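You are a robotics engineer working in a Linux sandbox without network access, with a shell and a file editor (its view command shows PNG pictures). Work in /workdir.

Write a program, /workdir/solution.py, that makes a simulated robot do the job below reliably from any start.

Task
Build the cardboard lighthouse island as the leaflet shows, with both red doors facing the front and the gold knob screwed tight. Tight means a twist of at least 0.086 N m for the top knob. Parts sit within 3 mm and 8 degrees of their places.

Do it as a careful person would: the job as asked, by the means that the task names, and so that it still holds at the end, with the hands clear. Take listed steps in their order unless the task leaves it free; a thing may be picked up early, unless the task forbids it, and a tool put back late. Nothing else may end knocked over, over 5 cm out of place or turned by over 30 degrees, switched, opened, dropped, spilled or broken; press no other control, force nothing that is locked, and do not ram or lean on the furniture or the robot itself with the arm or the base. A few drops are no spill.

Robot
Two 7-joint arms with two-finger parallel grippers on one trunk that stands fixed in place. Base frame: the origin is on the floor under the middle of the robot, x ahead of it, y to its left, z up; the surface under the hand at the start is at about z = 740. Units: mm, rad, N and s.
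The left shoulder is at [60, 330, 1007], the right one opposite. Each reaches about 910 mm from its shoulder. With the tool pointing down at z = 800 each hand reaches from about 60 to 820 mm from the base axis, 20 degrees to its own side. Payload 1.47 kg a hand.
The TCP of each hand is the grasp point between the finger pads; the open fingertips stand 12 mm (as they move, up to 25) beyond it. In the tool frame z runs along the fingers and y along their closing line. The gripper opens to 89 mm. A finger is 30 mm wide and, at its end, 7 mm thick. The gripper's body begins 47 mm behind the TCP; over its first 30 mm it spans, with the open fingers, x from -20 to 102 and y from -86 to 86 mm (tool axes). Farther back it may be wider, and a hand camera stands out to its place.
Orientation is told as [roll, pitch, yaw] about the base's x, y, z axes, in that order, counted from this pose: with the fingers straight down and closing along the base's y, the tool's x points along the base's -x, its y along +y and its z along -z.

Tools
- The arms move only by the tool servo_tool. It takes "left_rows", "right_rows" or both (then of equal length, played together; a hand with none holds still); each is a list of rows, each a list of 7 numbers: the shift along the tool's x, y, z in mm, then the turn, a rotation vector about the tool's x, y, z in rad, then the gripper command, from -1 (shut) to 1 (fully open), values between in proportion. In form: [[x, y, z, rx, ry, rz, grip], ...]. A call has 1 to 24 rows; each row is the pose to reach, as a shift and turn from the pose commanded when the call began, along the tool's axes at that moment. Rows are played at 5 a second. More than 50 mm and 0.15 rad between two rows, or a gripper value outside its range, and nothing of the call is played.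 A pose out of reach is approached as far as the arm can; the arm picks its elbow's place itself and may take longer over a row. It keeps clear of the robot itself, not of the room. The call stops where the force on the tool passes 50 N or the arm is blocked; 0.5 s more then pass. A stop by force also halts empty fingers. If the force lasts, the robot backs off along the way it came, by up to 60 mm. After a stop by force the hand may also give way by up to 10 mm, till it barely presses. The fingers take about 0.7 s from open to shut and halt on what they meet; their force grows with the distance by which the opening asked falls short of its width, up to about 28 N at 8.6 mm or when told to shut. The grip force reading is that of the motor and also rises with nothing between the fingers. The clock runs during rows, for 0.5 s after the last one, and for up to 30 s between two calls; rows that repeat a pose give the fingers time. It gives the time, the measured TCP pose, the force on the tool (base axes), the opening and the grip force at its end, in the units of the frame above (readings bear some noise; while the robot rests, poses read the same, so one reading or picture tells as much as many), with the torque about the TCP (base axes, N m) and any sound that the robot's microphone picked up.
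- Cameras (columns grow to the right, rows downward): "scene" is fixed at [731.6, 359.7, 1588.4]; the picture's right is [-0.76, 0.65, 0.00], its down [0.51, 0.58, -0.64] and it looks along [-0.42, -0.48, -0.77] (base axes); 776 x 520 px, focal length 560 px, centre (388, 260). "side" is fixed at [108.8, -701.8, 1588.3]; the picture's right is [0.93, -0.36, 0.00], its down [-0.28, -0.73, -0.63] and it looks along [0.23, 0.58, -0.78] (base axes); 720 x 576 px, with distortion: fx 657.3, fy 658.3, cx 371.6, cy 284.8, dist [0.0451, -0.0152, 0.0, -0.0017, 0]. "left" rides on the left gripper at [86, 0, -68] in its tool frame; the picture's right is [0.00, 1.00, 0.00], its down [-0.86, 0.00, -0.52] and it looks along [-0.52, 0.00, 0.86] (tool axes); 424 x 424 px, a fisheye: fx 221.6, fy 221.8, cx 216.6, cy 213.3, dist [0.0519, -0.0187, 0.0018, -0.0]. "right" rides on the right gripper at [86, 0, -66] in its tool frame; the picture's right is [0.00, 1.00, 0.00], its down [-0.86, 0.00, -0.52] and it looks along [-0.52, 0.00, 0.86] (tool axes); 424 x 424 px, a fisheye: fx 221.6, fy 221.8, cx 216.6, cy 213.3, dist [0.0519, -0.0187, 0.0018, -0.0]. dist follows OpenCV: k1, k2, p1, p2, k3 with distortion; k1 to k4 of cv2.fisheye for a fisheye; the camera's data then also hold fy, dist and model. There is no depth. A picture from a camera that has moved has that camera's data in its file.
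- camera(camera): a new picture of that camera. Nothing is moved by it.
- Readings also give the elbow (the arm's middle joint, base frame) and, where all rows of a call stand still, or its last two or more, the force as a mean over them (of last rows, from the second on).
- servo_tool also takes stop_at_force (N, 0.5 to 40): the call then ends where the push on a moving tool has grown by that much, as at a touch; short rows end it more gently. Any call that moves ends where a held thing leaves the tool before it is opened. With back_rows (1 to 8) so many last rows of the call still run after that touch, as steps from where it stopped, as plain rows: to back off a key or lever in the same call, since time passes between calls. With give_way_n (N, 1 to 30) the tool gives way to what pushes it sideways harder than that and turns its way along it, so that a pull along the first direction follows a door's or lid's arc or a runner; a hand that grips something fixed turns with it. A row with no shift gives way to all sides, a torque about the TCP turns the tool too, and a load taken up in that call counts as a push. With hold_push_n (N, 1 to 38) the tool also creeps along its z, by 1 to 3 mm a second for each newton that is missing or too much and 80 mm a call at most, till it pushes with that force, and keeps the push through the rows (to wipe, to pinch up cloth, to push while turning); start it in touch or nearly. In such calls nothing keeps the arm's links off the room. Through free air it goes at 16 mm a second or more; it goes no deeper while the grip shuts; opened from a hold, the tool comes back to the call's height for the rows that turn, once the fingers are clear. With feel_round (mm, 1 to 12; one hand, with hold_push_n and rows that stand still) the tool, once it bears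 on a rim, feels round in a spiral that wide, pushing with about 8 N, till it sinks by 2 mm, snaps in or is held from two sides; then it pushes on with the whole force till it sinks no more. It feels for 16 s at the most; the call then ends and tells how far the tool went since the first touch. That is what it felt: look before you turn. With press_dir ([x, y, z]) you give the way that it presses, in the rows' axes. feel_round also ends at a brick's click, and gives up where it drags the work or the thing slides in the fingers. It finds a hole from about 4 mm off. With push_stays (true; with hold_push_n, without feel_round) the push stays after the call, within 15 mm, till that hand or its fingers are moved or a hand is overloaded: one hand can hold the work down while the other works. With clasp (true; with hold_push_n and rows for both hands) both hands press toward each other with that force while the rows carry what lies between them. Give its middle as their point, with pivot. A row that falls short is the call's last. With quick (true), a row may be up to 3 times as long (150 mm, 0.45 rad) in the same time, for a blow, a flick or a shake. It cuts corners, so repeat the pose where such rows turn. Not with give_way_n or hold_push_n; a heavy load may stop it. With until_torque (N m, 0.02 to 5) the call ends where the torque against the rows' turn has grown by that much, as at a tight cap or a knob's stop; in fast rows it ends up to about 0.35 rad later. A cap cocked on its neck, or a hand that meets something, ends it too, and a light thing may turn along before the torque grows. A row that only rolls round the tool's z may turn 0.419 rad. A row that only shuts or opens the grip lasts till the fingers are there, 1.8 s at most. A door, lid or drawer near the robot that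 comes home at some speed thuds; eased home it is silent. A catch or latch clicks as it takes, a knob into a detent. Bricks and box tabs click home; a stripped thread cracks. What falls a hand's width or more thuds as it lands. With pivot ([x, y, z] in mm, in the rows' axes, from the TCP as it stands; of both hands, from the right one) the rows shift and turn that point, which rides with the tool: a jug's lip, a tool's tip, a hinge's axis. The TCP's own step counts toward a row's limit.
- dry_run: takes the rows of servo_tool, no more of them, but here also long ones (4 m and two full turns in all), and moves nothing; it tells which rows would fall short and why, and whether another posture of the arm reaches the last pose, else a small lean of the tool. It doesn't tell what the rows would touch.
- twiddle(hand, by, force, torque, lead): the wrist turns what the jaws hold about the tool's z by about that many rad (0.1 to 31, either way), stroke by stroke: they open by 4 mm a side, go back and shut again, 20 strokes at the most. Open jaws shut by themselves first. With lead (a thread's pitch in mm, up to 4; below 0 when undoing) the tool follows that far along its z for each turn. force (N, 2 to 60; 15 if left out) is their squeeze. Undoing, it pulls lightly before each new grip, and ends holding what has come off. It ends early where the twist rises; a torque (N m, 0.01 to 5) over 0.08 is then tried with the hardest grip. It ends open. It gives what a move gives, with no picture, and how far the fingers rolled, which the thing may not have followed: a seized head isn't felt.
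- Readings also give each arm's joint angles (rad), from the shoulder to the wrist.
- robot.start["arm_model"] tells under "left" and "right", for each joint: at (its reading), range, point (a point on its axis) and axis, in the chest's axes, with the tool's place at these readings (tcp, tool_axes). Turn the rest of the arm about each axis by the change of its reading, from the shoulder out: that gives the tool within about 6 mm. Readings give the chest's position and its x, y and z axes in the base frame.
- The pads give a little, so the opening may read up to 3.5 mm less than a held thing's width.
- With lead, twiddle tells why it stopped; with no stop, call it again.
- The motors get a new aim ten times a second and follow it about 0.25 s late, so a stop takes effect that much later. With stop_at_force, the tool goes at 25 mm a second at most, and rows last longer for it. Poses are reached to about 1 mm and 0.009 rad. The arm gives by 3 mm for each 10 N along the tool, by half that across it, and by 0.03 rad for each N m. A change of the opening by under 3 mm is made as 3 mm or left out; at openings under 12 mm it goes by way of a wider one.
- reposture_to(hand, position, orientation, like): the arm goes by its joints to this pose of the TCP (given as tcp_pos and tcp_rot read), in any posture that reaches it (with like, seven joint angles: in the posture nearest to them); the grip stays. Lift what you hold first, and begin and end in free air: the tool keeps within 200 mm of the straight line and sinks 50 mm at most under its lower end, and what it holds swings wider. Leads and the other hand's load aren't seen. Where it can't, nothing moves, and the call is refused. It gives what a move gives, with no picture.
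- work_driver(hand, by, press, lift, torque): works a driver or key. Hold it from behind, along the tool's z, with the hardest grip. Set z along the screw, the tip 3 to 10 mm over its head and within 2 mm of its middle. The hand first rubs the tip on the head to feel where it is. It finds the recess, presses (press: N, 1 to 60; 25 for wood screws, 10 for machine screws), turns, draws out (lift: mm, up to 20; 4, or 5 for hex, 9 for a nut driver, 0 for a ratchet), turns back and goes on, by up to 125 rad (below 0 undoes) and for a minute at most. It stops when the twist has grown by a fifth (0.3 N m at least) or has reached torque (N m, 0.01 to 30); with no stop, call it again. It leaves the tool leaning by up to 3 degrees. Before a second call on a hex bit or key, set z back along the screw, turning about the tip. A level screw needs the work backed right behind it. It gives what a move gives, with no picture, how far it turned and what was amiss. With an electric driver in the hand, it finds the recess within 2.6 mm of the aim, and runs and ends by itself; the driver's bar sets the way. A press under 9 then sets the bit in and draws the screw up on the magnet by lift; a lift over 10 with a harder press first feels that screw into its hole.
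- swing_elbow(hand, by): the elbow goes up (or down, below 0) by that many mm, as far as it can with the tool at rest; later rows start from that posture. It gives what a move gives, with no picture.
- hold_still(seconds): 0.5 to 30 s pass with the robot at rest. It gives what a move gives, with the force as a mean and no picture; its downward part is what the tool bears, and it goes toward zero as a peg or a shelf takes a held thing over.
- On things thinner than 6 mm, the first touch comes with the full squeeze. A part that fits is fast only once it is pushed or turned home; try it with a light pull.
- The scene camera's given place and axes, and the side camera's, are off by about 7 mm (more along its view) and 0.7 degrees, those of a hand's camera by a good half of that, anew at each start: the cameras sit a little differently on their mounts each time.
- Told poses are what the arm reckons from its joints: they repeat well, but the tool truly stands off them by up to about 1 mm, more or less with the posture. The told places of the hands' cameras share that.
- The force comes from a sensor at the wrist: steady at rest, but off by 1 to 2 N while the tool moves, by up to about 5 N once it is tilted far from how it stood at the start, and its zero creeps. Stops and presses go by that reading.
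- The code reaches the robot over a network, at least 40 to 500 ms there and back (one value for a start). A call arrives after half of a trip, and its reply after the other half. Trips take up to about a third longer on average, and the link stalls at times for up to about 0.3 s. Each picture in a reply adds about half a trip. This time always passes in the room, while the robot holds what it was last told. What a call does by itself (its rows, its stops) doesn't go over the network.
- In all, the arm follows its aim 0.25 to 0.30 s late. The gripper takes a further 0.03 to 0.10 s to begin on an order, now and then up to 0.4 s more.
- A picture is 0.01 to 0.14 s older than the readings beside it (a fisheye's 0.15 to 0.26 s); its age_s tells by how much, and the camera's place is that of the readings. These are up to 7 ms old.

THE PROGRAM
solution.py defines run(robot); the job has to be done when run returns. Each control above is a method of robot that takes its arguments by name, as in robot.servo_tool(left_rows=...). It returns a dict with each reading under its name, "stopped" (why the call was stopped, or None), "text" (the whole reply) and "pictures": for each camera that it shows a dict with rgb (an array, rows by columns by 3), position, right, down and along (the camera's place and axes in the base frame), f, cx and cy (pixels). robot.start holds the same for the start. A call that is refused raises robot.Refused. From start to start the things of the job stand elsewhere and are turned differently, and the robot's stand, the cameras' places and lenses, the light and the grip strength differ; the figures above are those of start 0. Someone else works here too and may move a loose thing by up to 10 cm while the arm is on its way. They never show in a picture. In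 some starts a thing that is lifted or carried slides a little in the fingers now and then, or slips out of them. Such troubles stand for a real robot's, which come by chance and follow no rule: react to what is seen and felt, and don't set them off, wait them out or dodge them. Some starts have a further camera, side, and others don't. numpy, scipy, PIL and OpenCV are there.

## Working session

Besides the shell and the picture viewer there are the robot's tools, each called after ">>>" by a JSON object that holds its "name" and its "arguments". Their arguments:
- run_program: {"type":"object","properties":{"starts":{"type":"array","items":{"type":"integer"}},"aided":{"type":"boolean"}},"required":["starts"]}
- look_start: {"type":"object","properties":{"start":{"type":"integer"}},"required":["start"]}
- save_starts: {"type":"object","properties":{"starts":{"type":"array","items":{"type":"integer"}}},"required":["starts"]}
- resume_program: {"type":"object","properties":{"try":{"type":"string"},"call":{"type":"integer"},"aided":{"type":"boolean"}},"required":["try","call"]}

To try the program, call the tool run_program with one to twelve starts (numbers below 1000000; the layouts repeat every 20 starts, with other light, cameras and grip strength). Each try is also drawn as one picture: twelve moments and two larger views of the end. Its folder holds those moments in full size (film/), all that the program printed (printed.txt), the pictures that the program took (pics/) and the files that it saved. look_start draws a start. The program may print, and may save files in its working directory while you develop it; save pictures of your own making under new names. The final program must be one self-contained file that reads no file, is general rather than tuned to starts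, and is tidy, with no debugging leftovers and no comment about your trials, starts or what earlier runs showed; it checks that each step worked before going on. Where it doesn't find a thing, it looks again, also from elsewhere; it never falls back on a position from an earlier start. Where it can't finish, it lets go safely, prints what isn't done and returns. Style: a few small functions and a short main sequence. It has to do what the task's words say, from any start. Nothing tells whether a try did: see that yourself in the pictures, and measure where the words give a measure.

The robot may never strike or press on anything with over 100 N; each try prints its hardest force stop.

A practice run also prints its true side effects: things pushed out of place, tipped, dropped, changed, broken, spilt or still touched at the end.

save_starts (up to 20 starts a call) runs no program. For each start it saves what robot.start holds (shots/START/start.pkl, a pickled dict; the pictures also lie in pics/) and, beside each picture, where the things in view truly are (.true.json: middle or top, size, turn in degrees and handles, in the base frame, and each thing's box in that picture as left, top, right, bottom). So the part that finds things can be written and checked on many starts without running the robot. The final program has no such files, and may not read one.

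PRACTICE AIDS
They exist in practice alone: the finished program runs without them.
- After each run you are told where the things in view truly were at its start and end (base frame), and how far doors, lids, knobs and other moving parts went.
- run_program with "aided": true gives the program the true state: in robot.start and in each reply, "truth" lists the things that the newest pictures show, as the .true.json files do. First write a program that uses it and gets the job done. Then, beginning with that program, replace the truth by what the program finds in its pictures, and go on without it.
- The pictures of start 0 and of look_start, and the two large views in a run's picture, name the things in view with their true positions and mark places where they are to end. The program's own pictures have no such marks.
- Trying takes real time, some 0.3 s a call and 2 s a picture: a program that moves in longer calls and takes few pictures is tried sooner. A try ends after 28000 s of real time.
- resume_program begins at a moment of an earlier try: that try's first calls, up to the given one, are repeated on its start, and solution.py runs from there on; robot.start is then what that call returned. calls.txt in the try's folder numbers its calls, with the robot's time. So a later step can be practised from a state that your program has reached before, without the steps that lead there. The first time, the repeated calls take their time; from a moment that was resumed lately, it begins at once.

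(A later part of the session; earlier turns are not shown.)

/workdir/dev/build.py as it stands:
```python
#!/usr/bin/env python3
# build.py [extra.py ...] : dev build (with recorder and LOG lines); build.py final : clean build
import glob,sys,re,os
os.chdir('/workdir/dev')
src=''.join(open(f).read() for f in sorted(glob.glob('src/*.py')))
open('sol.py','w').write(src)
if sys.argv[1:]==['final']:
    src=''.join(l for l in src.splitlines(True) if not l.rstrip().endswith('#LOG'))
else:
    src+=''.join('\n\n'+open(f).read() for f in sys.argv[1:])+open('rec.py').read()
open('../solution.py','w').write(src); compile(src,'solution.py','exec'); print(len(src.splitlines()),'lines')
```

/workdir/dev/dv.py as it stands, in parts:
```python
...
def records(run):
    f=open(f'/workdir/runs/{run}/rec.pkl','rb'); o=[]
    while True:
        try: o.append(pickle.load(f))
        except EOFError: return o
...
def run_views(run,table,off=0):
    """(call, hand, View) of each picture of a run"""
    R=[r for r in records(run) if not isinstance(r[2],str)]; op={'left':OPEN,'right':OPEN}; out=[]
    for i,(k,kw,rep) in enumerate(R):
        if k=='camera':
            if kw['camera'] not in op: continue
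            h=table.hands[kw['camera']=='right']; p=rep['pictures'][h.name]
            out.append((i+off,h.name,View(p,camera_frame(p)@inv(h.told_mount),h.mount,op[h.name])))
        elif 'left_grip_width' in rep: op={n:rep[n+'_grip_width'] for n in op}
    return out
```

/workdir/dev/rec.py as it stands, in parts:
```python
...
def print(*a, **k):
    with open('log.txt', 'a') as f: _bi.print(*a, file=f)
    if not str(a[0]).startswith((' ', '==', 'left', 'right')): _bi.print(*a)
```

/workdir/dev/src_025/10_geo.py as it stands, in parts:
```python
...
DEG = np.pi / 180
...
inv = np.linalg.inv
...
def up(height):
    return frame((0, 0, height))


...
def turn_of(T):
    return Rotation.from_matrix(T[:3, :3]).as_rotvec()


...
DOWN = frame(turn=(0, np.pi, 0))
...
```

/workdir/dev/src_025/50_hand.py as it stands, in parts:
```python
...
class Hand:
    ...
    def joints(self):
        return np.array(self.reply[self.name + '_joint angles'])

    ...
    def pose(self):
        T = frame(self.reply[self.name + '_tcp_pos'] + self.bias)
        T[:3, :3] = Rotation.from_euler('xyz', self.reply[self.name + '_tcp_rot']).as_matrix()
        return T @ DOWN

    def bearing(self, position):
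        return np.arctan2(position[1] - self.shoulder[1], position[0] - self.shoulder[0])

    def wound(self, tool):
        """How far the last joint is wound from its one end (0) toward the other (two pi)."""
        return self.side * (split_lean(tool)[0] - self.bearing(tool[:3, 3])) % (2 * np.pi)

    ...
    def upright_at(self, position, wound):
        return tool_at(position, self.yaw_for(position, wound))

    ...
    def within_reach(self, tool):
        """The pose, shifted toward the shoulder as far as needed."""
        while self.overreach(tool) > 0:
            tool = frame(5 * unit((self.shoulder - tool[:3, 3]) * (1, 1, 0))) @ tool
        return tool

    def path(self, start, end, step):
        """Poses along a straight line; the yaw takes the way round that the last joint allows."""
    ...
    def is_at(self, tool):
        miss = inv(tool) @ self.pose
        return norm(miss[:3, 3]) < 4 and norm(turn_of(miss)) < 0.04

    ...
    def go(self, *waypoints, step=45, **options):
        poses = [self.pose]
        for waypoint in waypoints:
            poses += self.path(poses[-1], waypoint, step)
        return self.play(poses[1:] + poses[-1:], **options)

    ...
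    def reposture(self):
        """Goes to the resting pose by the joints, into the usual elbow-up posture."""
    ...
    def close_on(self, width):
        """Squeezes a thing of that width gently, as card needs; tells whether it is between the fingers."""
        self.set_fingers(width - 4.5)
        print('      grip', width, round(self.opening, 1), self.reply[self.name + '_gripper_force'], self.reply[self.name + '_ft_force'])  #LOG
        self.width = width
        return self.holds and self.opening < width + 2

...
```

```bash
cd /workdir/dev && cat ../runs/025_start41/states.txt | tr '\n' ';'; grep -n "via rest\|Trouble\|refused" ../runs/025_start*/log.txt | grep -v "door doesn" | cut -c8-170 | head -70
```

```text
20 40;19 91;18 107;17 123;16 139;15 153;14 168;13 185;12 210;11 224;/025_start41/log.txt:37:      via rest right [ 3.06 -1.5  -1.55  1.47 -2.13  2.02 -1.13] None
/025_start41/log.txt:38:Trouble with the tower foot: the right hand didn't arrive (out of reach).
/025_start41/log.txt:41:Trouble with the tower foot: the base is no longer where it was.
/025_start41/log.txt:138:Trouble with the tower roof: no grasp reaches the tower roof.
/025_start41/log.txt:143:Trouble with the tower roof: no grasp reaches the tower roof.
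/025_start41/log.txt:148:Trouble with the tower roof: no grasp reaches the tower roof.
/025_start41/log.txt:153:Trouble with the tower roof: no grasp reaches the tower roof.
/025_start41/log.txt:158:Trouble with the tower roof: no grasp reaches the tower roof.
/025_start41/log.txt:163:Trouble with the tower roof: no grasp reaches the tower roof.
/025_start41/log.txt:168:Trouble with the tower roof: no grasp reaches the tower roof.
/025_start41/log.txt:173:Trouble with the tower roof: no grasp reaches the tower roof.
/025_start41/log.txt:178:Trouble with the tower roof: no grasp reaches the tower roof.
/025_start44/log.txt:24:      via rest left [ 2.12 -1.23 -1.16  1.76 -1.14  1.88 -1.67] None
/025_start44/log.txt:56:      via rest right [ 1.86 -0.53 -1.44  2.67 -0.84  0.75  0.5 ] None
/025_start44/log.txt:77:      via rest left [ 1.83 -0.12 -1.35  2.62 -0.22  0.55  0.12] None
/025_start44/log.txt:105:      via rest left [ 1.34 -0.48 -1.38  2.7  -0.79  0.7   0.62] None
/025_start44/log.txt:161:      via rest left [ 2.7  -0.64 -1.81  1.48 -0.62  1.5   0.06] None
/025_start44/log.txt:171:      via rest left [ 2.35 -0.57 -1.76  2.22 -0.71  0.92 -0.3 ] None
/025_start44/log.txt:175:      via rest left [ 2.6  -0.83 -2.15  1.76 -0.8   1.02  0.14] None
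/025_start44/log.txt:210:      via rest right [-1.76 -0.9   1.8   1.46  0.87  1.46  0.18] None
/025_start45/log.txt:28:      via rest left [ 2.34 -0.77 -1.59  2.51 -1.03  0.95  0.73] None
/025_start45/log.txt:48:      via rest left [ 1.98 -1.08 -1.6   2.36 -1.23  1.21  0.82] None
/025_start45/log.txt:142:Trouble with the middle white drum: the middle white drum doesn't go on.
/025_start45/log.txt:154:      via rest left [ 2.13 -0.46 -1.29  2.73 -0.74  0.7   0.61] None
/025_start45/log.txt:165:      via rest left [ 2.8  -0.75 -1.66  1.73 -0.76  1.37 -0.28] None
/025_start45/log.txt:170:      via rest left [ 1.82 -0.78 -1.5   2.61 -1.05  0.93  0.84] None
/025_start45/log.txt:198:      via rest left [ 1.75 -0.57 -1.19  2.79 -0.61  0.98  0.57] None
/025_start45/log.txt:257:      via rest left [ 2.51 -1.07 -1.78  1.95 -1.16  1.21 -0.55] None
/025_start45/log.txt:286:Trouble with the cottage: the cottage is not at its place.
/025_start45/log.txt:289:      via rest left [ 2.61 -0.58 -1.17  2.08 -0.94  1.35 -1.53] None
/025_start45/log.txt:298:Trouble with the cottage: the cottage is nowhere to be seen.
/025_start45/log.txt:340:      via rest right [ 0.32 -0.63 -0.67  2.8  -0.27  0.91  0.67] stopped in row 8 (right hand): the held thing left the tool; the commande
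/025_start45/log.txt:341:Trouble with the fir tree: the fir tree slipped out.
/025_start45/log.txt:344:      via rest left [ 2.64 -0.61 -1.18  2.07 -0.96  1.37 -1.51] None
/025_start45/log.txt:352:      via rest right [ 1.43  0.19 -1.67  2.55  0.16  0.69  2.52] None
/025_start45/log.txt:353:      refused it found no way there; nothing moved
/025_start50/log.txt:27:      via rest left [ 1.72 -1.11 -1.42  2.71 -1.24  1.22  1.76] None
/025_start50/log.txt:46:      via rest left [ 2.29 -1.09 -1.57  2.43 -1.24  1.21  0.98] None
/025_start50/log.txt:78:      via rest left [ 2.08 -1.03 -1.41  2.74 -1.2   1.14  0.79] None
/025_start50/log.txt:85:      via rest left [ 2.8  -0.89 -1.57  1.72 -0.89  1.47  0.03] None
/025_start50/log.txt:90:      via rest left [ 2.44 -0.69 -1.52  2.6  -0.98  0.88  0.65] None
/025_start50/log.txt:110:      via rest left [ 1.7  -0.83 -1.28  2.81 -0.83  1.16  0.73] None
/025_start50/log.txt:120:      via rest right [ 0.81 -0.67 -1.36  2.69 -0.72  1.07  0.64] None
/025_start50/log.txt:183:Trouble with the cottage: the cottage is no longer where it was.
/025_start50/log.txt:219:      via rest right [-1.08 -0.26  1.45  2.17  0.31  1.03 -1.66] None
/025_start51/log.txt:29:      via rest left [ 1.7  -1.62 -1.43  2.5  -1.49  1.7   0.89] None
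/025_start51/log.txt:35:      via rest left [ 2.37 -1.05 -1.35  1.88 -1.01  1.59  0.91] None
/025_start51/log.txt:45:      via rest left [ 2.35 -1.71 -1.29  2.29 -1.49  1.86 -1.66] None
/025_start51/log.txt:50:      via rest left [ 1.74 -1.32 -1.55  2.27 -1.37  1.43  0.87] None
/025_start51/log.txt:84:Trouble with the middle red drum: the middle red drum is no longer where it was.
/025_start51/log.txt:90:      via rest left [ 1.95 -1.68 -1.42  2.47 -1.51  1.75 -0.22] None
/025_start51/log.txt:97:      via rest left [ 2.42 -1.28 -1.23  1.86 -1.18  1.81 -0.31] None
/025_start51/log.txt:101:      via rest left [ 1.48 -1.56 -1.45  2.5  -1.47  1.63  0.88] None
/025_start51/log.txt:112:      via rest right [ 1.72 -0.72 -1.48  2.64 -1.01  0.89  0.49] None
/025_start51/log.txt:122:      via rest left [ 1.22 -1.62 -1.41  2.81 -1.43  1.67  0.86] None
/025_start51/log.txt:136:      via rest right [ 1.12 -0.2  -1.21  2.68 -0.13  0.55  1.58] None
/025_start51/log.txt:147:      via rest left [ 2.16 -1.38 -1.58  2.   -1.39  1.49  0.18] None
/025_start51/log.txt:154:      via rest left [ 2.32 -0.83 -1.39  1.83 -0.81  1.53  0.53] None
/025_start51/log.txt:158:      via rest left [ 2.31 -0.89 -1.53  2.52 -1.1   1.05  0.71] None
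/025_start51/log.txt:174:      via rest left [ 2.27 -0.38 -1.63  1.78 -0.39  1.35 -0.43] None
/025_start51/log.txt:199:      via rest right [ 2.19 -0.32 -1.74  2.51 -0.54  0.65  2.8 ] None
/025_start51/log.txt:210:      via rest left [ 2.77 -0.66 -1.89  1.68 -0.66  1.29 -2.13] None
/025_start51/log.txt:223:      via rest right [ 2.12 -1.43 -1.42  1.89 -1.35  1.62 -0.58] None
/025_start51/log.txt:236:      via rest right [ 2.6  -1.2  -1.39  2.04 -1.16  1.56 -1.62] None
/025_start51/log.txt:240:      via rest right [ 1.06 -1.1  -1.47  2.76 -0.87  1.21  0.7 ] None
/025_start51/log.txt:250:      via rest right [ 1.22  0.73 -1.26  2.2   0.81  0.85  1.05] None
/025_start51/log.txt:251:      refused it found no way there; nothing moved
/025_start51/log.txt:278:Trouble with the chimney pot: no grasp reaches the chimney pot.
/025_start51/log.txt:291:Trouble with the chimney pot: no grasp reaches the chimney pot.
/025_start51/log.txt:295:Trouble with the chimney pot: no grasp reaches the chimney pot.
```

```bash
cd /workdir/dev && cat > x.py <<'EOF'
def run(robot):
    hand = Hand(robot, 'right'); left = Hand(robot, 'left')
    def like(tool): return [0.15 - hand.side * hand.bearing(tool[:3, 3]), 0, 0, 1.7, 0, 1.3, hand.wound(tool) - np.pi]
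    def rep(tool):
        angles = Rotation.from_matrix((tool @ DOWN)[:3, :3]).as_euler('xyz'); t0 = hand.reply['time_s']
        try:
            hand.reply = robot.reposture_to(hand=hand.name, position=tool[:3, 3].tolist(), orientation=angles.tolist(), like=like(tool))
            print(' rep', tool[:3, 3], round(hand.wound(tool) / DEG), hand.joints, round(hand.reply['time_s'] - t0, 1), hand.is_at(tool), hand.reply['stopped'])
        except robot.Refused as e: print(' refused', e)
    def dry(poses):
        k = len(poses) // 24 + 1; poses = poses[::-1][::k][::-1]
        rows = [[*map(float, T[:3, 3]), *map(float, turn_of(T)), 1] for T in (inv(hand.pose) @ p for p in poses)]
        r = robot.dry_run(right_rows=rows); print(' dry', {k: v for k, v in r.items()})
    left.reposture()
    rng = np.random.default_rng(1)
    for i in range(14):
        a = np.array([rng.uniform(230, 480), rng.uniform(-450, -100), 1075]); b = np.array([rng.uniform(380, 480), rng.uniform(-150, 100), 1040])
        A = hand.within_reach(hand.upright_at(a, rng.uniform(30, 330) * DEG)); B = hand.within_reach(hand.upright_at(b, rng.uniform(30, 330) * DEG))
        rep(A)
        ok = hand.go(up(-50) @ A); print(' down', ok, hand.joints)
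        poses = hand.path(hand.pose, B, 45)
        dry(poses)
        ok = hand.go(B); print(' across', B[:3, 3], round(hand.wound(B) / DEG), ok, hand.joints)
        hand.go(hand.within_reach(up(35) @ hand.pose))
EOF
python3 build.py x.py
```

```text
1637 lines
```

>>> {"name": "run_program", "arguments": {"starts": [0]}}

```text
start 0: the program ran to its end; ended at 133 s after 76 calls; force stops 0; side effects: none; picture: runs/026_start0/film.png
truly, at the start (base frame, mm): tower foot middle [355.0, 90.0, 759.0], turned -20.0 degrees; large white drum middle [440.0, 185.0, 757.0], turned -90.0 degrees; large red drum middle [270.0, -295.0, 757.0], turned -90.0 degrees; middle white drum middle [419.0, -294.0, 757.0], turned 101.0 degrees; middle red drum middle [251.0, 89.0, 757.0], turned -180.0 degrees; small white drum middle [352.0, 223.0, 757.0], turned -13.0 degrees; small red drum middle [379.0, -376.0, 757.0], turned 125.0 degrees; gallery disc middle [270.0, 185.0, 755.0], turned -90.0 degrees; lantern drum middle [267.0, -434.0, 759.0], turned -111.0 degrees; tower roof middle [440.0, 85.0, 757.0], turned -90.0 degrees; cottage middle [341.0, -289.0, 761.0], turned -92.0 degrees; cottage roof middle [443.0, -432.0, 757.0], turned -75.0 degrees; chimney pot middle [497.0, 188.0, 757.0], turned -171.0 degrees; chimney pot middle [237.0, -217.0, 757.0], turned -67.0 degrees; fir tree middle [525.0, -300.0, 783.0], turned -90.0 degrees; fir tree middle [609.0, -406.0, 777.0], turned 12.0 degrees
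truly, at the end (base frame, mm): tower foot middle [355.0, 90.0, 759.0], turned -20.0 degrees; large white drum middle [440.0, 185.0, 757.0], turned -90.0 degrees; large red drum middle [270.0, -295.0, 757.0], turned -90.0 degrees; middle white drum middle [419.0, -294.0, 757.0], turned 101.0 degrees; middle red drum middle [251.0, 89.0, 757.0], turned -180.0 degrees; small white drum middle [352.0, 223.0, 757.0], turned -13.0 degrees; small red drum middle [379.0, -376.0, 757.0], turned 125.0 degrees; gallery disc middle [270.0, 185.0, 755.0], turned -90.0 degrees; lantern drum middle [267.0, -434.0, 759.0], turned -111.0 degrees; tower roof middle [440.0, 85.0, 757.0], turned -90.0 degrees; cottage middle [341.0, -289.0, 761.0], turned -92.0 degrees; cottage roof middle [443.0, -432.0, 757.0], turned -75.0 degrees; chimney pot middle [497.0, 188.0, 757.0], turned -171.0 degrees; chimney pot middle [237.0, -217.0, 757.0], turned -67.0 degrees; fir tree middle [525.0, -300.0, 783.0], turned -90.0 degrees; fir tree middle [609.0, -406.0, 777.0], turned 12.0 degrees
```

```bash
cd /workdir/dev && cut -c1-420 ../runs/026_start0/log.txt
```

```text
 rep [ 357.96 -117.34 1075.  ] 124 [ 0.8  -0.38 -0.14  2.1  -0.05  1.42 -0.93] 6.3 True None
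 down True [ 0.79 -0.39 -0.14  2.25 -0.06  1.27 -0.93]
 dry {'stopped': None, 'text': 'every row is in reach', 'every row is in reach': '', 'pictures': {}}
 across [ 394.42   87.16 1040.  ] 157 True [ 0.87  0.19  0.03  1.59 -0.01  1.35 -0.39]
 rep [ 436.93 -306.78 1075.  ] 256 [-0.13 -0.35  0.16  2.07  0.05  1.41  1.27] 2.6 True None
 down True [-0.13 -0.34  0.16  2.22  0.06  1.27  1.27]
 dry {'stopped': None, 'text': 'every row is in reach', 'every row is in reach': '', 'pictures': {}}
 across [ 434.96 -143.11 1040.  ] 191 True [ 0.2  -0.21  0.24  2.04  0.04  1.3   0.17]
 rep [ 312.43 -174.05 1075.  ] 70 [ 0.53 -0.62  0.02  2.29  0.01  1.48 -1.93] 3.1 True None
 down True [ 0.53 -0.63  0.01  2.43  0.01  1.35 -1.93]
 dry {'stopped': None, 'text': 'every row is in reach', 'every row is in reach': '', 'pictures': {}}
 across [ 410.32  -36.63 1040.  ] 151 True [ 0.38 -0.08  0.31  1.92  0.02  1.3  -0.53]
 rep [ 280.86 -358.19 1075.  ] 176 [-0.16 -0.88  0.02  2.42  0.02  1.6  -0.1 ] 2.5 True None
 down True [-0.16 -0.92  0.02  2.58  0.02  1.48 -0.1 ]
 dry {'stopped': None, 'text': 'every row is in reach', 'every row is in reach': '', 'pictures': {}}
 across [ 455.04  -79.9  1040.  ] 324 True [-0.82 -0.17  1.29  1.87  0.18  1.32  2.38]
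 rep [ 470.41 -196.32 1075.  ] 78 [ 0.3  -0.16  0.02  1.9   0.    1.4  -1.78] 5.4 True None
 down True [ 0.3  -0.15  0.02  2.04  0.    1.25 -1.78]
 dry {'stopped': None, 'text': 'right hand would fall short: row 12, 13, 14 (row 12: joint 7 at its end (1 is at the shoulder); short by 2.0 mm and 0.628 rad; another posture of the arm reaches the last pose)', 'right hand would fall short': 'row 12, 13, 14 (row 12: joint 7 at its end (1 is at the shoulder); short by 2.0 mm and 0.628 rad; another posture of the arm reaches the last pose)', 'pictures': {}}
 across [ 434.12  -80.78 1040.  ] 321 True [ 0.16 -0.11  0.4   1.94  0.04  1.3   2.42]
 rep [ 359.02 -409.45 1075.  ] 214 [-0.32 -0.58  0.04  2.25  0.02  1.46  0.56] 2.9 True None
 down True [-0.31 -0.58  0.04  2.4   0.02  1.32  0.57]
 dry {'stopped': None, 'text': 'every row is in reach', 'every row is in reach': '', 'pictures': {}}
 across [ 442.35   44.17 1040.  ] 305 True [ 0.01  0.29  0.9   1.58 -0.23  1.38  2.35]
 rep [ 239.9  -264.99 1075.  ] 222 [ 0.42 -1.   -0.04  2.47 -0.03  1.67  0.79] 2.7 True None
 down True [ 0.41 -1.05 -0.04  2.63 -0.03  1.56  0.79]
 dry {'stopped': None, 'text': 'every row is in reach', 'every row is in reach': '', 'pictures': {}}
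 across [ 425.93 -134.41 1040.  ] 286 True [ 0.17 -0.22  0.29  2.05  0.06  1.31  1.79]
 rep [ 378.24 -358.97 1075.  ] 183 [-0.15 -0.54  0.04  2.23  0.02  1.45  0.04] 2.8 True None
 down True [-0.14 -0.55  0.04  2.38  0.02  1.31  0.03]
 dry {'stopped': None, 'text': 'every row is in reach', 'every row is in reach': '', 'pictures': {}}
 across [ 463.99  -22.63 1040.  ] 256 True [ 0.05  0.12  0.64  1.72 -0.07  1.33  1.38]
 rep [ 266.98 -163.13 1075.  ] 87 [ 0.68 -0.73 -0.    2.35 -0.    1.52 -1.61] 4.1 True None
 down True [ 0.68 -0.75 -0.    2.5  -0.    1.39 -1.61]
 dry {'stopped': None, 'text': 'every row is in reach', 'every row is in reach': '', 'pictures': {}}
 across [ 448.33   46.77 1040.  ] 271 True [ 0.41  0.24  0.42  1.56 -0.09  1.37  1.64]
 rep [ 277.83 -421.46 1075.  ] 293 [-0.37 -0.83 -0.01  2.4  -0.01  1.57  1.99] 2.8 True None
 down True [-0.38 -0.87 -0.02  2.56 -0.01  1.45  1.98]
 dry {'stopped': None, 'text': 'right hand would fall short: row 12 (row 12: joint 7 at its end (1 is at the shoulder); short by 18.0 mm and 2.356 rad; another posture of the arm reaches the last pose)', 'right hand would fall short': 'row 12 (row 12: joint 7 at its end (1 is at the shoulder); short by 18.0 mm and 2.356 rad; another posture of the arm reaches the last pose)', 'pictures': {}}
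 across [ 465.52   65.32 1040.  ] 172 True [ 0.49  0.33  0.35  1.43 -0.11  1.4  -0.07]
 rep [ 298.51 -447.52 1075.  ] 281 [-0.55 -0.73  0.06  2.35  0.04  1.52  1.71] 2.8 True None
 down True [-0.55 -0.75  0.07  2.5   0.04  1.39  1.7 ]
 dry {'stopped': None, 'text': 'right hand would fall short: row 12, 13, 14, 15 (row 12: joint 7 at its end (1 is at the shoulder); short by 10.0 mm and 1.745 rad; another posture of the arm reaches the last pose)', 'right hand would fall short': 'row 12, 13, 14, 15 (row 12: joint 7 at its end (1 is at the shoulder); short by 10.0 mm and 1.745 rad; another posture of the arm reaches the last pose)', 'pictures': {}}
 across [ 444.57   29.98 1040.  ] 115 True [ 0.47  0.18  0.31  1.62 -0.06  1.35 -1.1 ]
 rep [ 283.8  -226.23 1075.  ] 75 [ 0.53 -0.8  -0.06  2.38 -0.04  1.56 -1.77] 2.0 True None
 down True [ 0.54 -0.83 -0.07  2.54 -0.05  1.43 -1.77]
 dry {'stopped': None, 'text': 'every row is in reach', 'every row is in reach': '', 'pictures': {}}
 across [ 460.51   90.92 1040.  ] 175 True [ 0.58  0.38  0.3   1.35 -0.11  1.42 -0.03]
 rep [ 453.68 -302.05 1075.  ] 232 [ 0.01 -0.28  0.05  2.02  0.01  1.41  0.89] 2.0 True None
 down True [ 0.01 -0.28  0.05  2.17  0.02  1.25  0.9 ]
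 dry {'stopped': None, 'text': 'every row is in reach', 'every row is in reach': '', 'pictures': {}}
 across [ 438.95 -143.88 1040.  ] 306 True [ 0.04 -0.21  0.38  2.04  0.08  1.3   2.12]
 rep [ 436.71 -140.07 1075.  ] 261 [ 0.42 -0.19  0.04  1.94  0.01  1.4   1.4 ] 1.6 True None
 down True [ 0.41 -0.19  0.05  2.08  0.01  1.26  1.4 ]
 dry {'stopped': None, 'text': 'every row is in reach', 'every row is in reach': '', 'pictures': {}}
 across [ 446.04  -88.61 1040.  ] 94 True [ 0.59 -0.08 -0.03  1.92 -0.    1.3  -1.51]
```

```bash
cd /workdir/dev && tail -22 ../runs/025_start55/log.txt | cut -c1-170; sed -n 72,150p ../runs/025_start45/log.txt | cut -c1-150
```

```text
      board 0.79 n 1088 [ 0.13 -0.14 -0.01] [-1.55  2.11 -1.54]
      seated 0.67 [-0.28  0.01 -0.06] [-0.1   0.71  0.33]
== lantern drum 192 498
      again lantern drum 0.74>0.78 [ 0.4   0.04 -0.  ]
   plan right cost 0.5 match 0.78 lean 0 wound 175 [ 9.  0. 28.] [ 392.8 -262.   759. ] tilt 0
      grip 30 29.7 18.6 [-0.3, 0.2, -0.4]
      held 0.84/0.84 [-0.2  0.5 -0.2  0.2 -0.   0. ] 29.7
      board 0.82 n 1171 [ 0.77  0.95 -0.27] [1.91 4.49 1.33]
      push left -0.0 lowest -1.0 meets 33.7 [ 0.09 -0.41] [-0.2, -0.1, 1.5]
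      board 0.80 n 1156 [-0.28 -0.04 -0.29] [ 2.11  5.2  -0.33]
      seated 0.66 [0.4  0.04 0.99] [ 0.1  -0.19  0.19]
== tower roof 207 532
      again tower roof 0.61>0.70 [-0.78 -0.71  0.  ]
      again boat 0.83>0.68 [-0.57 -0.54  0.  ]
   plan left cost 1.4 match 0.70 lean 0 wound 179 [ 0.  0. 27.] [600.5 200.4 756. ] tilt 0
      grip 42 40.8 8.4 [0.0, -0.4, 0.4]
      held 0.59/0.59 [-0.1  0.5 -0.1 -0.3 -0.4  0. ] 40.8
      board 0.76 n 1249 [-0.3  -1.14  0.22] [ 0.39  1.78 -3.31]
      push left 4.3 lowest -1.0 meets 13.7 [-0.52  0.52] [-1.7, 0.9, 3.9]
      held 0.27/0.42 [ -0.2  -0.   -0.3  -0.8 -11.   -0.1] 40.5
      board 0.77 n 1159 [0.26 0.   0.56] [0.64 1.96 1.47]
      stuck at 4.9 > 6.8 meets 13.7 [-0.2   0.09]
      push left 67.1 lowest 67.0 meets 125.7 [ 0.46 -0.16] [-0.3, -0.5, -0.4]
      board 0.86 n 1002 [ 0.81 -0.41  0.37] [-0.52 -3.68 -2.11]
      seated 0.76 [-0.43  0.23 -0.01] [0.01 0.09 0.32]
== middle white drum 117 298
      again cottage roof 0.62>0.61 [ 0.34 -0.39  0.01]
      again middle white drum 0.77>0.62 [0.08 0.23 0.01]
   plan right cost 1.5 match 0.62 lean 0 wound 238 [ 0.  0. 28.] [ 438.8 -317.3  756.9] tilt 0
      grip 45 44.8 18.9 [-0.2, -0.2, -0.2]
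      held 0.66/0.66 [-0.4  0.1 -0.5  0.  -1.3 -0. ] 44.8
      board 0.73 n 912 [0.15 0.94 0.48] [-3.02 -1.77 -0.14]
      push left 107.5 lowest 43.9 meets 109.7 [ 0.2  -0.62] [-0.6, -3.6, 4.5]
      held 0.68/0.68 [ 0.1  0.   0.1 -0.1 -0.1 -0. ] 44.8
      board 0.73 n 845 [-0.12  0.01  0.14] [-2.01 -1.93  0.88]
      stuck at 107.4 > 109.7 meets 109.7 [0.1  1.73]
      push left 50.3 lowest 43.9 meets 109.7 [0.2  1.36] [-2.5, -1.9, 4.3]
      held 0.48/0.59 [-0.8 -0.   1.  -0.1  1.1  0. ] 44.8
      board 0.72 n 796 [-0.03 -0.07  0.23] [-1.38 -1.13 -1.23]
      stuck at 49.6 > 49.1 meets 109.7 [0.31 0.13]
      push left 49.1 lowest 43.9 meets 109.7 [ 0.29 -0.48] [-1.3, -0.9, 4.3]
      held 0.68/0.68 [ 0.1  0.   0.1 -0.1 -0.7  0. ] 44.8
      board 0.72 n 796 [-0.05  0.09  0.08] [-1.25 -0.8   0.15]
      stuck at 49.0 > 49.6 meets 109.7 [ 0.18 -0.02]
      push left 49.6 lowest 43.9 meets 109.7 [0.09 0.49] [-0.3, -0.1, 4.6]
      held 0.64/0.64 [-0.  -0.   0.   0.1  0.2  0. ] 44.8
      board 0.74 n 793 [0.23 0.05 0.06] [-1.65 -1.47 -0.07]
      stuck at 49.7 > 49.3 meets 109.7 [0.08 0.06]
      push left 49.3 lowest 43.9 meets 109.7 [-0.18 -0.26] [0.0, -0.8, 4.2]
      held 0.67/0.67 [ 0.  -0.   0.  -0.1 -0.2  0. ] 44.8
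      board 0.73 n 795 [-0.1  -0.24 -0.07] [-1.32 -1.69 -0.09]
      stuck at 49.3 > 49.5 meets 109.7 [-0.3 -0.1]
      push left 49.5 lowest 43.9 meets 109.7 [-0.25  0.26] [-3.5, -0.7, 4.7]
      held 0.65/0.65 [-0.  -0.  -0.   0.   0.2  0. ] 44.8
      board 0.72 n 793 [-0.03  0.15 -0.04] [-1.4  -1.58  0.24]
      stuck at 49.5 > 49.1 meets 109.7 [-0.08  0.02]
      push left 49.2 lowest 43.9 meets 109.7 [ 0.25 -0.13] [-4.3, -3.3, 7.7]
      held 0.69/0.69 [-0.   0.  -0.  -0.  -0.2  0. ] 44.8
      board 0.74 n 795 [ 0.28 -0.05  0.11] [-1.17 -1.97 -0.73]
      stuck at 49.0 > 49.4 meets 109.7 [0.53 0.08]
      push left 49.4 lowest 43.9 meets 109.7 [ 0.14 -0.09] [-2.0, -0.9, 6.4]
      held 0.66/0.66 [ 0.  -0.   0.   0.   0.2  0. ] 44.8
      board 0.73 n 796 [-0.04  0.24  0.06] [-1.88 -0.82 -0.14]
      stuck at 49.5 > 49.6 meets 109.7 [-0.09 -0.04]
      push left 49.6 lowest 43.9 meets 109.7 [-0.13  0.06] [-1.0, 0.5, 5.9]
      held 0.63/0.63 [ 0.  -0.   0.   0.   0.2  0. ] 44.8
      board 0.73 n 795 [ 0.01 -0.24  0.06] [-2.66 -1.17  0.03]
      stuck at 49.6 > 49.6 meets 109.7 [-0.11 -0.02]
      push left 49.6 lowest 43.9 meets 109.7 [0.3  0.14] [-1.0, -0.6, 7.5]
      held 0.68/0.68 [ 0.   0.   0.  -0.   0.1  0. ] 44.8
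      board 0.72 n 793 [0.14 0.05 0.08] [-0.61 -1.79  0.66]
      stuck at 49.5 > 49.3 meets 109.7 [0.41 0.12]
      push left 49.3 lowest 43.9 meets 109.7 [ 0.12 -0.09] [-2.4, -2.2, 7.6]
      held 0.70/0.70 [ 0.   0.   0.  -0.1  0.1  0. ] 44.8
      board 0.73 n 796 [-0.04 -0.03 -0.18] [-1.68 -0.83 -0.04]
      stuck at 49.4 > 49.6 meets 109.7 [-0.01 -0.02]
      push left 49.6 lowest 43.9 meets 109.7 [-0.1  -0.06] [-1.3, -1.1, 6.6]
      held 0.66/0.66 [-0.1  0.  -0.  -0.   0.1  0. ] 44.8
      board 0.74 n 796 [-0.28 -0.03  0.07] [-1.16 -1.45  0.39]
      stuck at 49.4 > 49.5 meets 109.7 [-0.03 -0.02]
      push left 49.5 lowest 43.9 meets 109.7 [0.24 0.28] [-1.6, -1.4, 6.7]
      held 0.62/0.62 [ 0.  -0.   0.   0.1  0.   0. ] 44.8
      board 0.73 n 795 [ 0.21  0.19 -0.14] [-1.45 -1.28 -0.  ]
      stuck at 49.5 > 49.4 meets 109.7 [0.33 0.1 ]
      push left 49.3 lowest 43.9 meets 109.7 [ 0.13 -0.18] [-2.3, 0.4, 6.7]
      held 0.67/0.67 [-0.   0.  -0.   0.  -0.1  0. ] 44.8
      board 0.73 n 795 [ 0.16 -0.07  0.02] [-1.81 -0.84  0.05]
      stuck at 49.4 > 49.6 meets 109.7 [ 0.07 -0.01]
      push left 49.6 lowest 43.9 meets 109.7 [-0.19 -0.21] [-2.9, 0.9, 6.4]
      held 0.65/0.65 [-0.  -0.  -0.  -0.   0.2  0. ] 44.8
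      board 0.74 n 795 [-0.08 -0.29  0.1 ] [-0.78 -1.68 -0.35]
      stuck at 49.6 > 49.6 meets 109.7 [-0.08 -0.02]
Trouble with the middle white drum: the middle white drum doesn't go on.
      held 0.80/0.80 [-0.   0.1 -0.   0.1 -0.1  0. ] 43.7
      board 0.76 n 1124 [-0.57 -3.02 -0.06] [-0.55  0.71 -3.2 ]
      push left 56.7 lowest 56.8 meets 109.7 [0.4  0.03] [-0.1, -0.7, -0.2]
      board 0.77 n 1108 [ 0.09 -0.17  0.18] [-0.78 -0.23  0.46]
      seated 0.30 [0.14 0.19 1.43] [-0.13  0.17 -0.62]
      board 0.79 n 909 [-0.41  0.69  0.19] [ 0.51 -1.23  1.26]
      seated 0.78 [-0.85  0.08  1.08] [-0.32  0.46 -0.06]
== middle red drum 185 416
```

```bash
cd /workdir/dev && grep -h -B1 -A3 "stuck at" ../runs/025_start{41,44,50,51,53,55,56}/log.txt | grep "push left\|stuck" | cut -c1-120 | head -80
```

```text
      stuck at 43.0 > 45.7 meets 45.7 [2.2  1.27]
      push left 2.1 lowest -1.0 meets 45.7 [-0.1   0.09] [-1.5, -0.5, 4.3]
      stuck at 1.5 > -1.3 meets 45.7 [-0.05  1.02]
      stuck at 31.3 > 33.7 meets 33.7 [0.6  1.42]
      push left 2.3 lowest 1.0 meets 33.7 [0.1 0.5] [-0.1, -0.6, 2.2]
      stuck at 9.0 > 10.6 meets 10.6 [1.41 1.42]
      push left 7.2 lowest 4.7 meets 10.6 [0.13 0.49] [2.1, 0.3, 4.8]
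      stuck at 7.1 > 6.2 meets 10.6 [0.09 0.08]
      stuck at 5.7 > 6.2 meets 45.7 [0.05 0.19]
      push left 0.3 lowest -1.0 meets 45.7 [ 0.11 -0.44] [-1.8, 1.1, 4.4]
      stuck at 0.8 > 0.8 meets 11.6 [-0.  0.]
      stuck at 14.0 > 15.6 meets 15.6 [0.74 1.58]
      push left 0.0 lowest -1.0 meets 15.6 [-0.53  0.05] [-0.6, -0.9, 1.5]
      stuck at 10.5 > 11.6 meets 11.6 [0.96 0.52]
      push left 1.1 lowest 0.7 meets 11.6 [ 0.02 -0.07] [-0.6, 0.1, 0.5]
      stuck at 65.4 > 65.5 meets 109.7 [ 0.28 -0.09]
      push left 50.1 lowest 55.3 meets 109.7 [ 0.22 -0.08] [-2.4, -0.5, 0.3]
      stuck at 4.9 > 6.8 meets 13.7 [-0.2   0.09]
      stuck at 159.3 > 161.7 meets 161.7 [-0.1  -1.91]
      push left 106.6 lowest 107.3 meets 161.7 [-0.18 -0.31] [-1.2, -2.4, 1.1]
      stuck at 86.7 > 87.5 meets 125.7 [ 0.43 -0.11]
      push left 71.7 lowest 72.6 meets 125.7 [ 0.42 -0.23] [-0.4, -0.2, 0.1]
      stuck at 107.8 > 109.7 meets 109.7 [0.59 0.72]
      push left 56.3 lowest 56.2 meets 109.7 [-0.55  0.23] [0.1, -0.3, 0.0]
```

```bash
cd /workdir/dev && for s in 44 45 50 51 53 56; do echo "--- $s"; sed -n '/== gold knob/,/== buoy/p' ../runs/025_start$s/log.txt | grep -A12 "seated" | cut -c1-175 ; done
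```

```text
--- 44
      seated 0.64 [-0.18  0.08  6.56] [-0.01  0.32  0.54]
      board 0.71 n 1307 [-1.77  1.2  -0.11] [-3.7  -1.02 -0.32]
      twiddle 12.0 gap 0.9 match 0.20 None [ 2.39  1.17 32.12]
      board 0.72 n 1202 [3.35 1.87 0.17] [ -2.97   4.   -14.82]
      twiddle 24.0 gap 1.4 match 0.25 None [ 2.71  3.56 34.14]
      board 0.67 n 1179 [2.74 3.81 0.7 ] [  1.41   0.26 -11.58]
      twiddle 36.0 gap 0.6 match 0.65 None [ 3.25  1.92 32.41]
      board 0.68 n 1153 [3.62 3.4  0.13] [-3.75  1.8  -8.48]
      twiddle 38.5 gap 0.1 match 0.72 the twist at the wrist rose to the torque asked for [-0.21  0.36 32.97]
== buoy 269 774
--- 45
      seated 0.48 [0.17 0.39 6.57] [ 0.15 -0.08  0.46]
      board 0.70 n 1345 [-0.25 -0.11 -0.1 ] [ 0.71  2.67 -0.72]
      twiddle 12.0 gap 4.5 match 0.44 None [-0.07  0.5  31.69]
      board 0.71 n 1161 [ 0.09  0.15 -0.31] [ 0.35  1.29 -0.84]
      twiddle 24.0 gap 2.5 match 0.49 None [ 0.25 -0.   32.4 ]
      board 0.72 n 1202 [ 0.39  0.22 -0.08] [-0.05  0.25 -3.27]
      twiddle 36.0 gap 0.3 match 0.59 None [ 0.65  0.29 31.5 ]
      board 0.74 n 1200 [ 0.64  0.4  -0.11] [-0.91 -0.08 -1.5 ]
      twiddle 37.5 gap 0.3 match 0.44 the twist at the wrist rose to the torque asked for [-0.06  0.32 33.3 ]
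== buoy 335 879
--- 50
      seated 0.74 [ 0.07 -0.01  6.14] [ 0.11 -0.06 -0.01]
      board 0.70 n 1350 [0.19 0.13 0.13] [ 1.64 -0.43 -0.14]
      twiddle 12.0 gap 4.1 match 0.67 None [ 0.32  0.01 32.07]
      board 0.67 n 1163 [ 0.71  0.65 -0.19] [-1.45  0.84 -0.92]
      twiddle 24.0 gap 2.4 match 0.64 None [-0.62 -1.02 31.5 ]
      board 0.69 n 1184 [-0.66  0.17 -0.14] [-3.15 -1.68 -1.43]
      twiddle 36.0 gap 0.5 match 0.65 None [ 0.44 -0.29 31.86]
      board 0.74 n 1226 [-0.02  0.32 -0.05] [-2.56 -2.96 -0.41]
      twiddle 37.6 gap 0.5 match 0.70 the twist at the wrist rose to the torque asked for [ 0.17 -0.94 33.48]
== buoy 256 770
--- 51
      seated 0.76 [ 0.31 -0.26  6.98] [ 0.14  0.47 -0.09]
      board 0.72 n 1296 [-0.2  -0.12 -0.16] [ 0.38  0.17 -0.25]
      twiddle 12.0 gap 1.1 match 0.17 None [ 3.19  3.46 32.25]
      board 0.58 n 1188 [2.13 3.22 0.33] [  5.9   -6.88 -12.65]
      twiddle 24.0 gap 1.4 match 0.13 None [ 8.51  2.57 32.93]
      board 0.31 n 1154 [ 2.53  1.05 -2.75] [  6.02 -10.08  -5.18]
      board 0.78 n 1174 [ 8.47  3.8  -0.17] [ -0.63   2.83 -53.18]
      twiddle 36.0 gap 1.0 match 0.66 None [ 4.98  2.38 32.54]
      board 0.73 n 1141 [ 3.86  2.62 -0.1 ] [ -0.31   0.58 -13.13]
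      twiddle 37.8 gap 0.4 match 0.64 the twist at the wrist rose to the torque asked for [-0.23  0.87 33.34]
== buoy 279 852
--- 53
      seated 0.65 [-0.2   0.27  5.83] [-0.41  0.23  0.11]
      board 0.68 n 1337 [-0.21  0.26  0.24] [0.39 4.   0.26]
      twiddle 12.0 gap 3.8 match 0.60 None [-0.91 -0.36 32.29]
      board 0.67 n 1250 [ 0.19  0.3  -0.02] [-1.02  2.07 -0.68]
      twiddle 24.0 gap 2.4 match 0.64 None [-1.1  -0.02 31.89]
      board 0.72 n 1193 [-0.54 -0.79  0.08] [ 0.73  1.73 -1.03]
      twiddle 36.0 gap 0.1 match 0.64 None [ 0.74 -0.31 30.76]
      board 0.73 n 1191 [ 0.76 -0.28 -0.09] [-0.22  0.95 -4.83]
      twiddle 37.9 gap -0.4 match 0.61 the twist at the wrist rose to the torque asked for [ 0.45  1.74 33.48]
== buoy 267 755
--- 56
      seated 0.77 [-0.31 -0.08  6.97] [-0.29  0.02 -0.34]
      board 0.72 n 1314 [-0.43  1.08  0.01] [ 0.77 -0.09  0.92]
      twiddle 12.0 gap 4.3 match 0.61 None [ 1.03 -0.52 32.12]
      board 0.73 n 1208 [ 1.38 -0.51  0.35] [ 0.43  2.96 -2.3 ]
      twiddle 24.0 gap 2.1 match 0.69 None [-0.15  0.29 32.05]
      board 0.76 n 1160 [0.31 0.51 0.05] [-0.91  2.46  1.34]
      twiddle 36.0 gap 0.3 match 0.68 None [-0.32 -0.55 32.72]
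      board 0.73 n 1160 [-0.29 -0.15 -0.05] [-1.49  0.65 -1.68]
      twiddle 38.4 gap 0.2 match 0.76 the twist at the wrist rose to the torque asked for [-0.51 -0.06 33.69]
== buoy 282 776
```

```bash
cd /workdir/dev && cat > t7.py <<'EOF'
from dv import *
for s in (44,51,45,50,53,56):
    R=[r for r in records(f'025_start{s}') if not isinstance(r[2],str)]
    print('---',s)
    for i,(k,kw,rep) in enumerate(R):
        if k=='twiddle':
            h=kw['hand']; p=R[i-1][2]
            print(i,h,'t',round(rep['time_s']-p['time_s'],1),'before',p[h+'_tcp_pos'],p[h+'_tcp_rot'],np.round(p[h+'_joint angles'],2),'\n      d',np.subtract(rep[h+'_tcp_pos'],p[h+'_tcp_pos']),rep[h+'_tcp_rot'],np.round(rep[h+'_joint angles'],2),rep[h+'_ft_force'],rep[h+'_grip_width'])
            if s==44 and i<262: print([l for l in rep['text'].splitlines() if not l.startswith(('left_','right_','time_s','chest'))])
EOF
python3 t7.py
```

```text
--- 44
254 left t 41.2 before [544.6, 57.6, 978.1] [-0.002, -0.002, 2.514] [ 2.73 -0.58 -1.94  1.62 -0.55  1.33  0.24] 
      d [ 2.5  1.6 -1.7] [0.007, 0.005, -0.075] [ 2.65 -0.98 -1.54  1.56 -0.98  1.61 -2.13] [-0.4, -1.1, -0.4] 36.1
['fingers rolled: 12.008', 'strokes: 5']
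258 left t 48.0 before [548.2, 59.1, 978.5] [-0.002, 0.002, -0.075] [ 2.65 -0.98 -1.54  1.57 -0.98  1.6  -2.13] 
      d [2.6 3.9 0.1] [0.011, 0.009, 0.485] [ 2.65 -0.91 -1.61  1.55 -0.9   1.57 -1.61] [-0.4, -1.2, -0.3] 36.1
['fingers rolled: 12.008', 'strokes: 5']
262 left t 49.4 before [550.6, 63.1, 978.5] [0.002, 0.0, 0.485] [ 2.64 -0.91 -1.6   1.57 -0.91  1.55 -1.61] 
      d [ 3.5  2.  -0.8] [0.009, 0.0, 1.052] [ 2.65 -0.85 -1.67  1.56 -0.84  1.51 -1.09] [-0.4, -1.2, -0.2] 36.1
266 left t 25.7 before [554.5, 66.7, 978.5] [0.001, 0.006, 1.053] [ 2.64 -0.85 -1.66  1.57 -0.84  1.5  -1.09] 
      d [-0.4  0.2 -0.9] [0.0, 0.003, 2.327] [ 2.67 -0.67 -1.84  1.6  -0.65  1.38  0.09] [-0.4, -1.3, -0.3] 37.2
--- 51
264 left t 41.3 before [495.1, 110.0, 979.0] [0.0, -0.003, 2.536] [ 2.31 -0.8  -1.44  1.88 -0.8   1.44  0.44] 
      d [ 3.1  3.6 -1.6] [0.0, -0.009, -0.049] [ 2.29 -0.81 -1.44  1.89 -0.82  1.44 -2.14] [-1.0, 0.1, 0.1] 35.9
268 left t 49.2 before [496.9, 113.4, 979.3] [-0.001, 0.003, -0.049] [ 2.3  -0.81 -1.44  1.88 -0.8   1.45 -2.15] 
      d [ 9.   2.4 -1. ] [0.005, 0.002, 0.515] [ 2.3  -0.7  -1.52  1.86 -0.72  1.39 -1.66] [-0.7, 0.2, 0.0] 35.9
272 left t 49.3 before [505.6, 117.3, 979.2] [-0.003, -0.002, 0.515] [ 2.29 -0.71 -1.5   1.88 -0.72  1.38 -1.66] 
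      d [ 4.9  2.1 -1.8] [0.011, 0.004, 1.07] [ 2.31 -0.63 -1.57  1.86 -0.64  1.35 -1.17] [-0.7, 0.1, 0.3] 35.9
276 left t 24.1 before [508.7, 119.5, 978.5] [0.003, 0.005, 1.07] [ 2.29 -0.63 -1.56  1.87 -0.64  1.34 -1.17] 
      d [ 0.6  1.  -0.3] [0.002, 0.002, 1.988] [ 2.3  -0.41 -1.68  1.9  -0.43  1.23 -0.4 ] [-0.7, 0.1, 0.6] 35.9
--- 45
320 right t 40.5 before [442.9, -44.6, 978.4] [-0.001, -0.004, -2.583] [ 0.35  0.02  0.3   1.98 -0.    1.14  0.09] 
      d [ 0.2  1.1 -1.9] [-0.002, -0.007, 1.124] [ 0.36  0.02  0.29  1.99 -0.    1.12  2.66] [-0.1, -0.4, -0.6] 36.1
324 right t 48.6 before [443.8, -44.1, 978.7] [0.002, 0.001, 1.124] [ 0.36  0.03  0.28  1.98 -0.01  1.14  2.66] 
      d [-0.2  0.3 -1.8] [0.002, -0.005, 1.691] [ 0.35  0.02  0.3   1.99 -0.    1.13  2.09] [-0.3, -0.2, -0.3] 36.1
328 right t 47.5 before [443.6, -43.7, 979.0] [0.002, -0.005, 1.691] [ 0.35  0.02  0.29  1.98 -0.    1.14  2.09] 
      d [ 0.4  0.3 -2.8] [0.002, -0.007, 2.255] [ 0.34  0.03  0.3   1.98 -0.    1.13  1.53] [0.0, -0.2, -0.8] 36.1
332 right t 23.3 before [443.9, -43.0, 978.3] [0.0, 0.002, 2.255] [ 0.34  0.03  0.3   1.98 -0.01  1.14  1.54] 
      d [ 0.  -0.2 -0.2] [0.002, 0.004, -1.752] [ 0.32  0.02  0.33  1.98 -0.01  1.13 -0.74] [-0.3, 0.2, -0.7] 36.7
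--- 50
241 right t 40.4 before [447.2, -43.5, 978.5] [0.0, -0.004, -2.583] [ 1.27  0.04 -0.64  1.96  0.03  1.14  0.06] 
      d [ 0.1  0.2 -1.7] [0.007, 0.007, 1.129] [ 0.73  0.04 -0.09  1.96  0.01  1.15  2.64] [-0.2, -0.7, -0.3] 36.0
245 right t 48.8 before [447.8, -42.8, 977.6] [-0.003, 0.002, 1.129] [ 0.73  0.04 -0.09  1.97  0.    1.14  2.65] 
      d [-0.4 -0.9 -1.5] [0.003, 0.009, 1.696] [ 0.48  0.04  0.16  1.96 -0.01  1.14  2.09] [-0.3, -0.7, -0.1] 36.0
249 right t 48.2 before [447.0, -42.6, 978.9] [-0.002, 0.003, 1.697] [ 0.48  0.04  0.16  1.96 -0.01  1.14  2.09] 
      d [ 0.9 -0.2 -2.7] [0.012, 0.009, 2.264] [ 0.39  0.05  0.26  1.96 -0.02  1.15  1.53] [0.0, -1.1, -0.3] 36.0
253 right t 23.3 before [447.2, -42.6, 978.3] [0.0, 0.007, 2.264] [ 0.39  0.04  0.26  1.97 -0.02  1.14  1.53] 
      d [ 0.3 -0.3 -0.4] [0.002, -0.003, -1.787] [ 0.34  0.04  0.3   1.97 -0.02  1.14 -0.7 ] [0.0, -1.1, -0.4] 36.0
--- 53
252 right t 49.6 before [496.6, -42.1, 978.5] [0.0, 0.002, -2.635] [-0.27  0.27  0.95  1.8  -0.24  1.19  0.25] 
      d [-0.8 -0.5 -1.1] [0.0, -0.012, -2.066] [ 0.11  0.2   0.52  1.79 -0.11  1.19 -0.41] [0.5, 0.7, -0.3] 35.9
256 right t 40.8 before [497.2, -41.7, 978.7] [-0.003, 0.0, -2.067] [ 0.11  0.2   0.52  1.79 -0.1   1.18 -0.42] 
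      d [-1.1 -0.1 -2.2] [-0.014, -0.005, 1.642] [ 0.39  0.16  0.21  1.82 -0.04  1.15  2.11] [0.8, 1.3, -0.5] 35.9
260 right t 47.8 before [497.1, -42.5, 978.6] [0.002, 0.004, 1.642] [ 0.39  0.18  0.21  1.79 -0.04  1.18  2.11] 
      d [ 0.4 -0.1 -2.8] [-0.005, -0.009, 2.206] [ 0.39  0.17  0.2   1.81 -0.03  1.16  1.54] [0.5, 1.0, -0.7] 37.2
264 right t 23.3 before [497.6, -42.3, 978.6] [0.003, 0.0, 2.206] [ 0.4   0.18  0.2   1.79 -0.04  1.18  1.54] 
      d [-0.1  0.7  0. ] [0.004, -0.002, -1.862] [ 0.26  0.18  0.36  1.8  -0.07  1.18 -0.64] [0.5, 1.1, -0.8] 36.5
--- 56
267 left t 41.0 before [598.8, 10.8, 978.6] [0.005, 0.0, 2.499] [ 0.88  0.61 -0.53  1.23  0.3   1.37 -0.27] 
      d [ 0.6 -0.3 -1.7] [0.0, 0.002, -0.085] [ 0.3   0.58  0.35  1.24 -0.19  1.35 -2.59] [0.2, 0.0, -0.4] 36.1
271 left t 49.5 before [599.6, 10.4, 978.8] [-0.002, -0.005, -0.087] [ 0.3   0.58  0.35  1.25 -0.19  1.34 -2.59] 
      d [ 0.   0.6 -1.6] [0.002, 0.0, 0.476] [ 0.25  0.6   0.43  1.24 -0.24  1.36 -2.  ] [0.3, 0.1, -0.4] 36.1
275 left t 49.1 before [599.7, 10.7, 979.4] [0.002, 0.0, 0.476] [ 0.25  0.6   0.43  1.23 -0.24  1.36 -2.  ] 
      d [ 0.6 -0.3 -1.8] [0.012, 0.002, 1.047] [ 0.28  0.6   0.38  1.21 -0.22  1.38 -1.45] [0.4, 0.4, 0.0] 36.1
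279 left t 23.2 before [599.8, 10.5, 978.8] [0.004, 0.0, 1.047] [ 0.28  0.59  0.38  1.23 -0.22  1.36 -1.44] 
      d [-0.3 -0.1 -0.2] [0.002, 0.002, 2.525] [ 0.43  0.56  0.15  1.24 -0.08  1.34 -0.04] [0.1, 0.0, -0.5] 36.1
```

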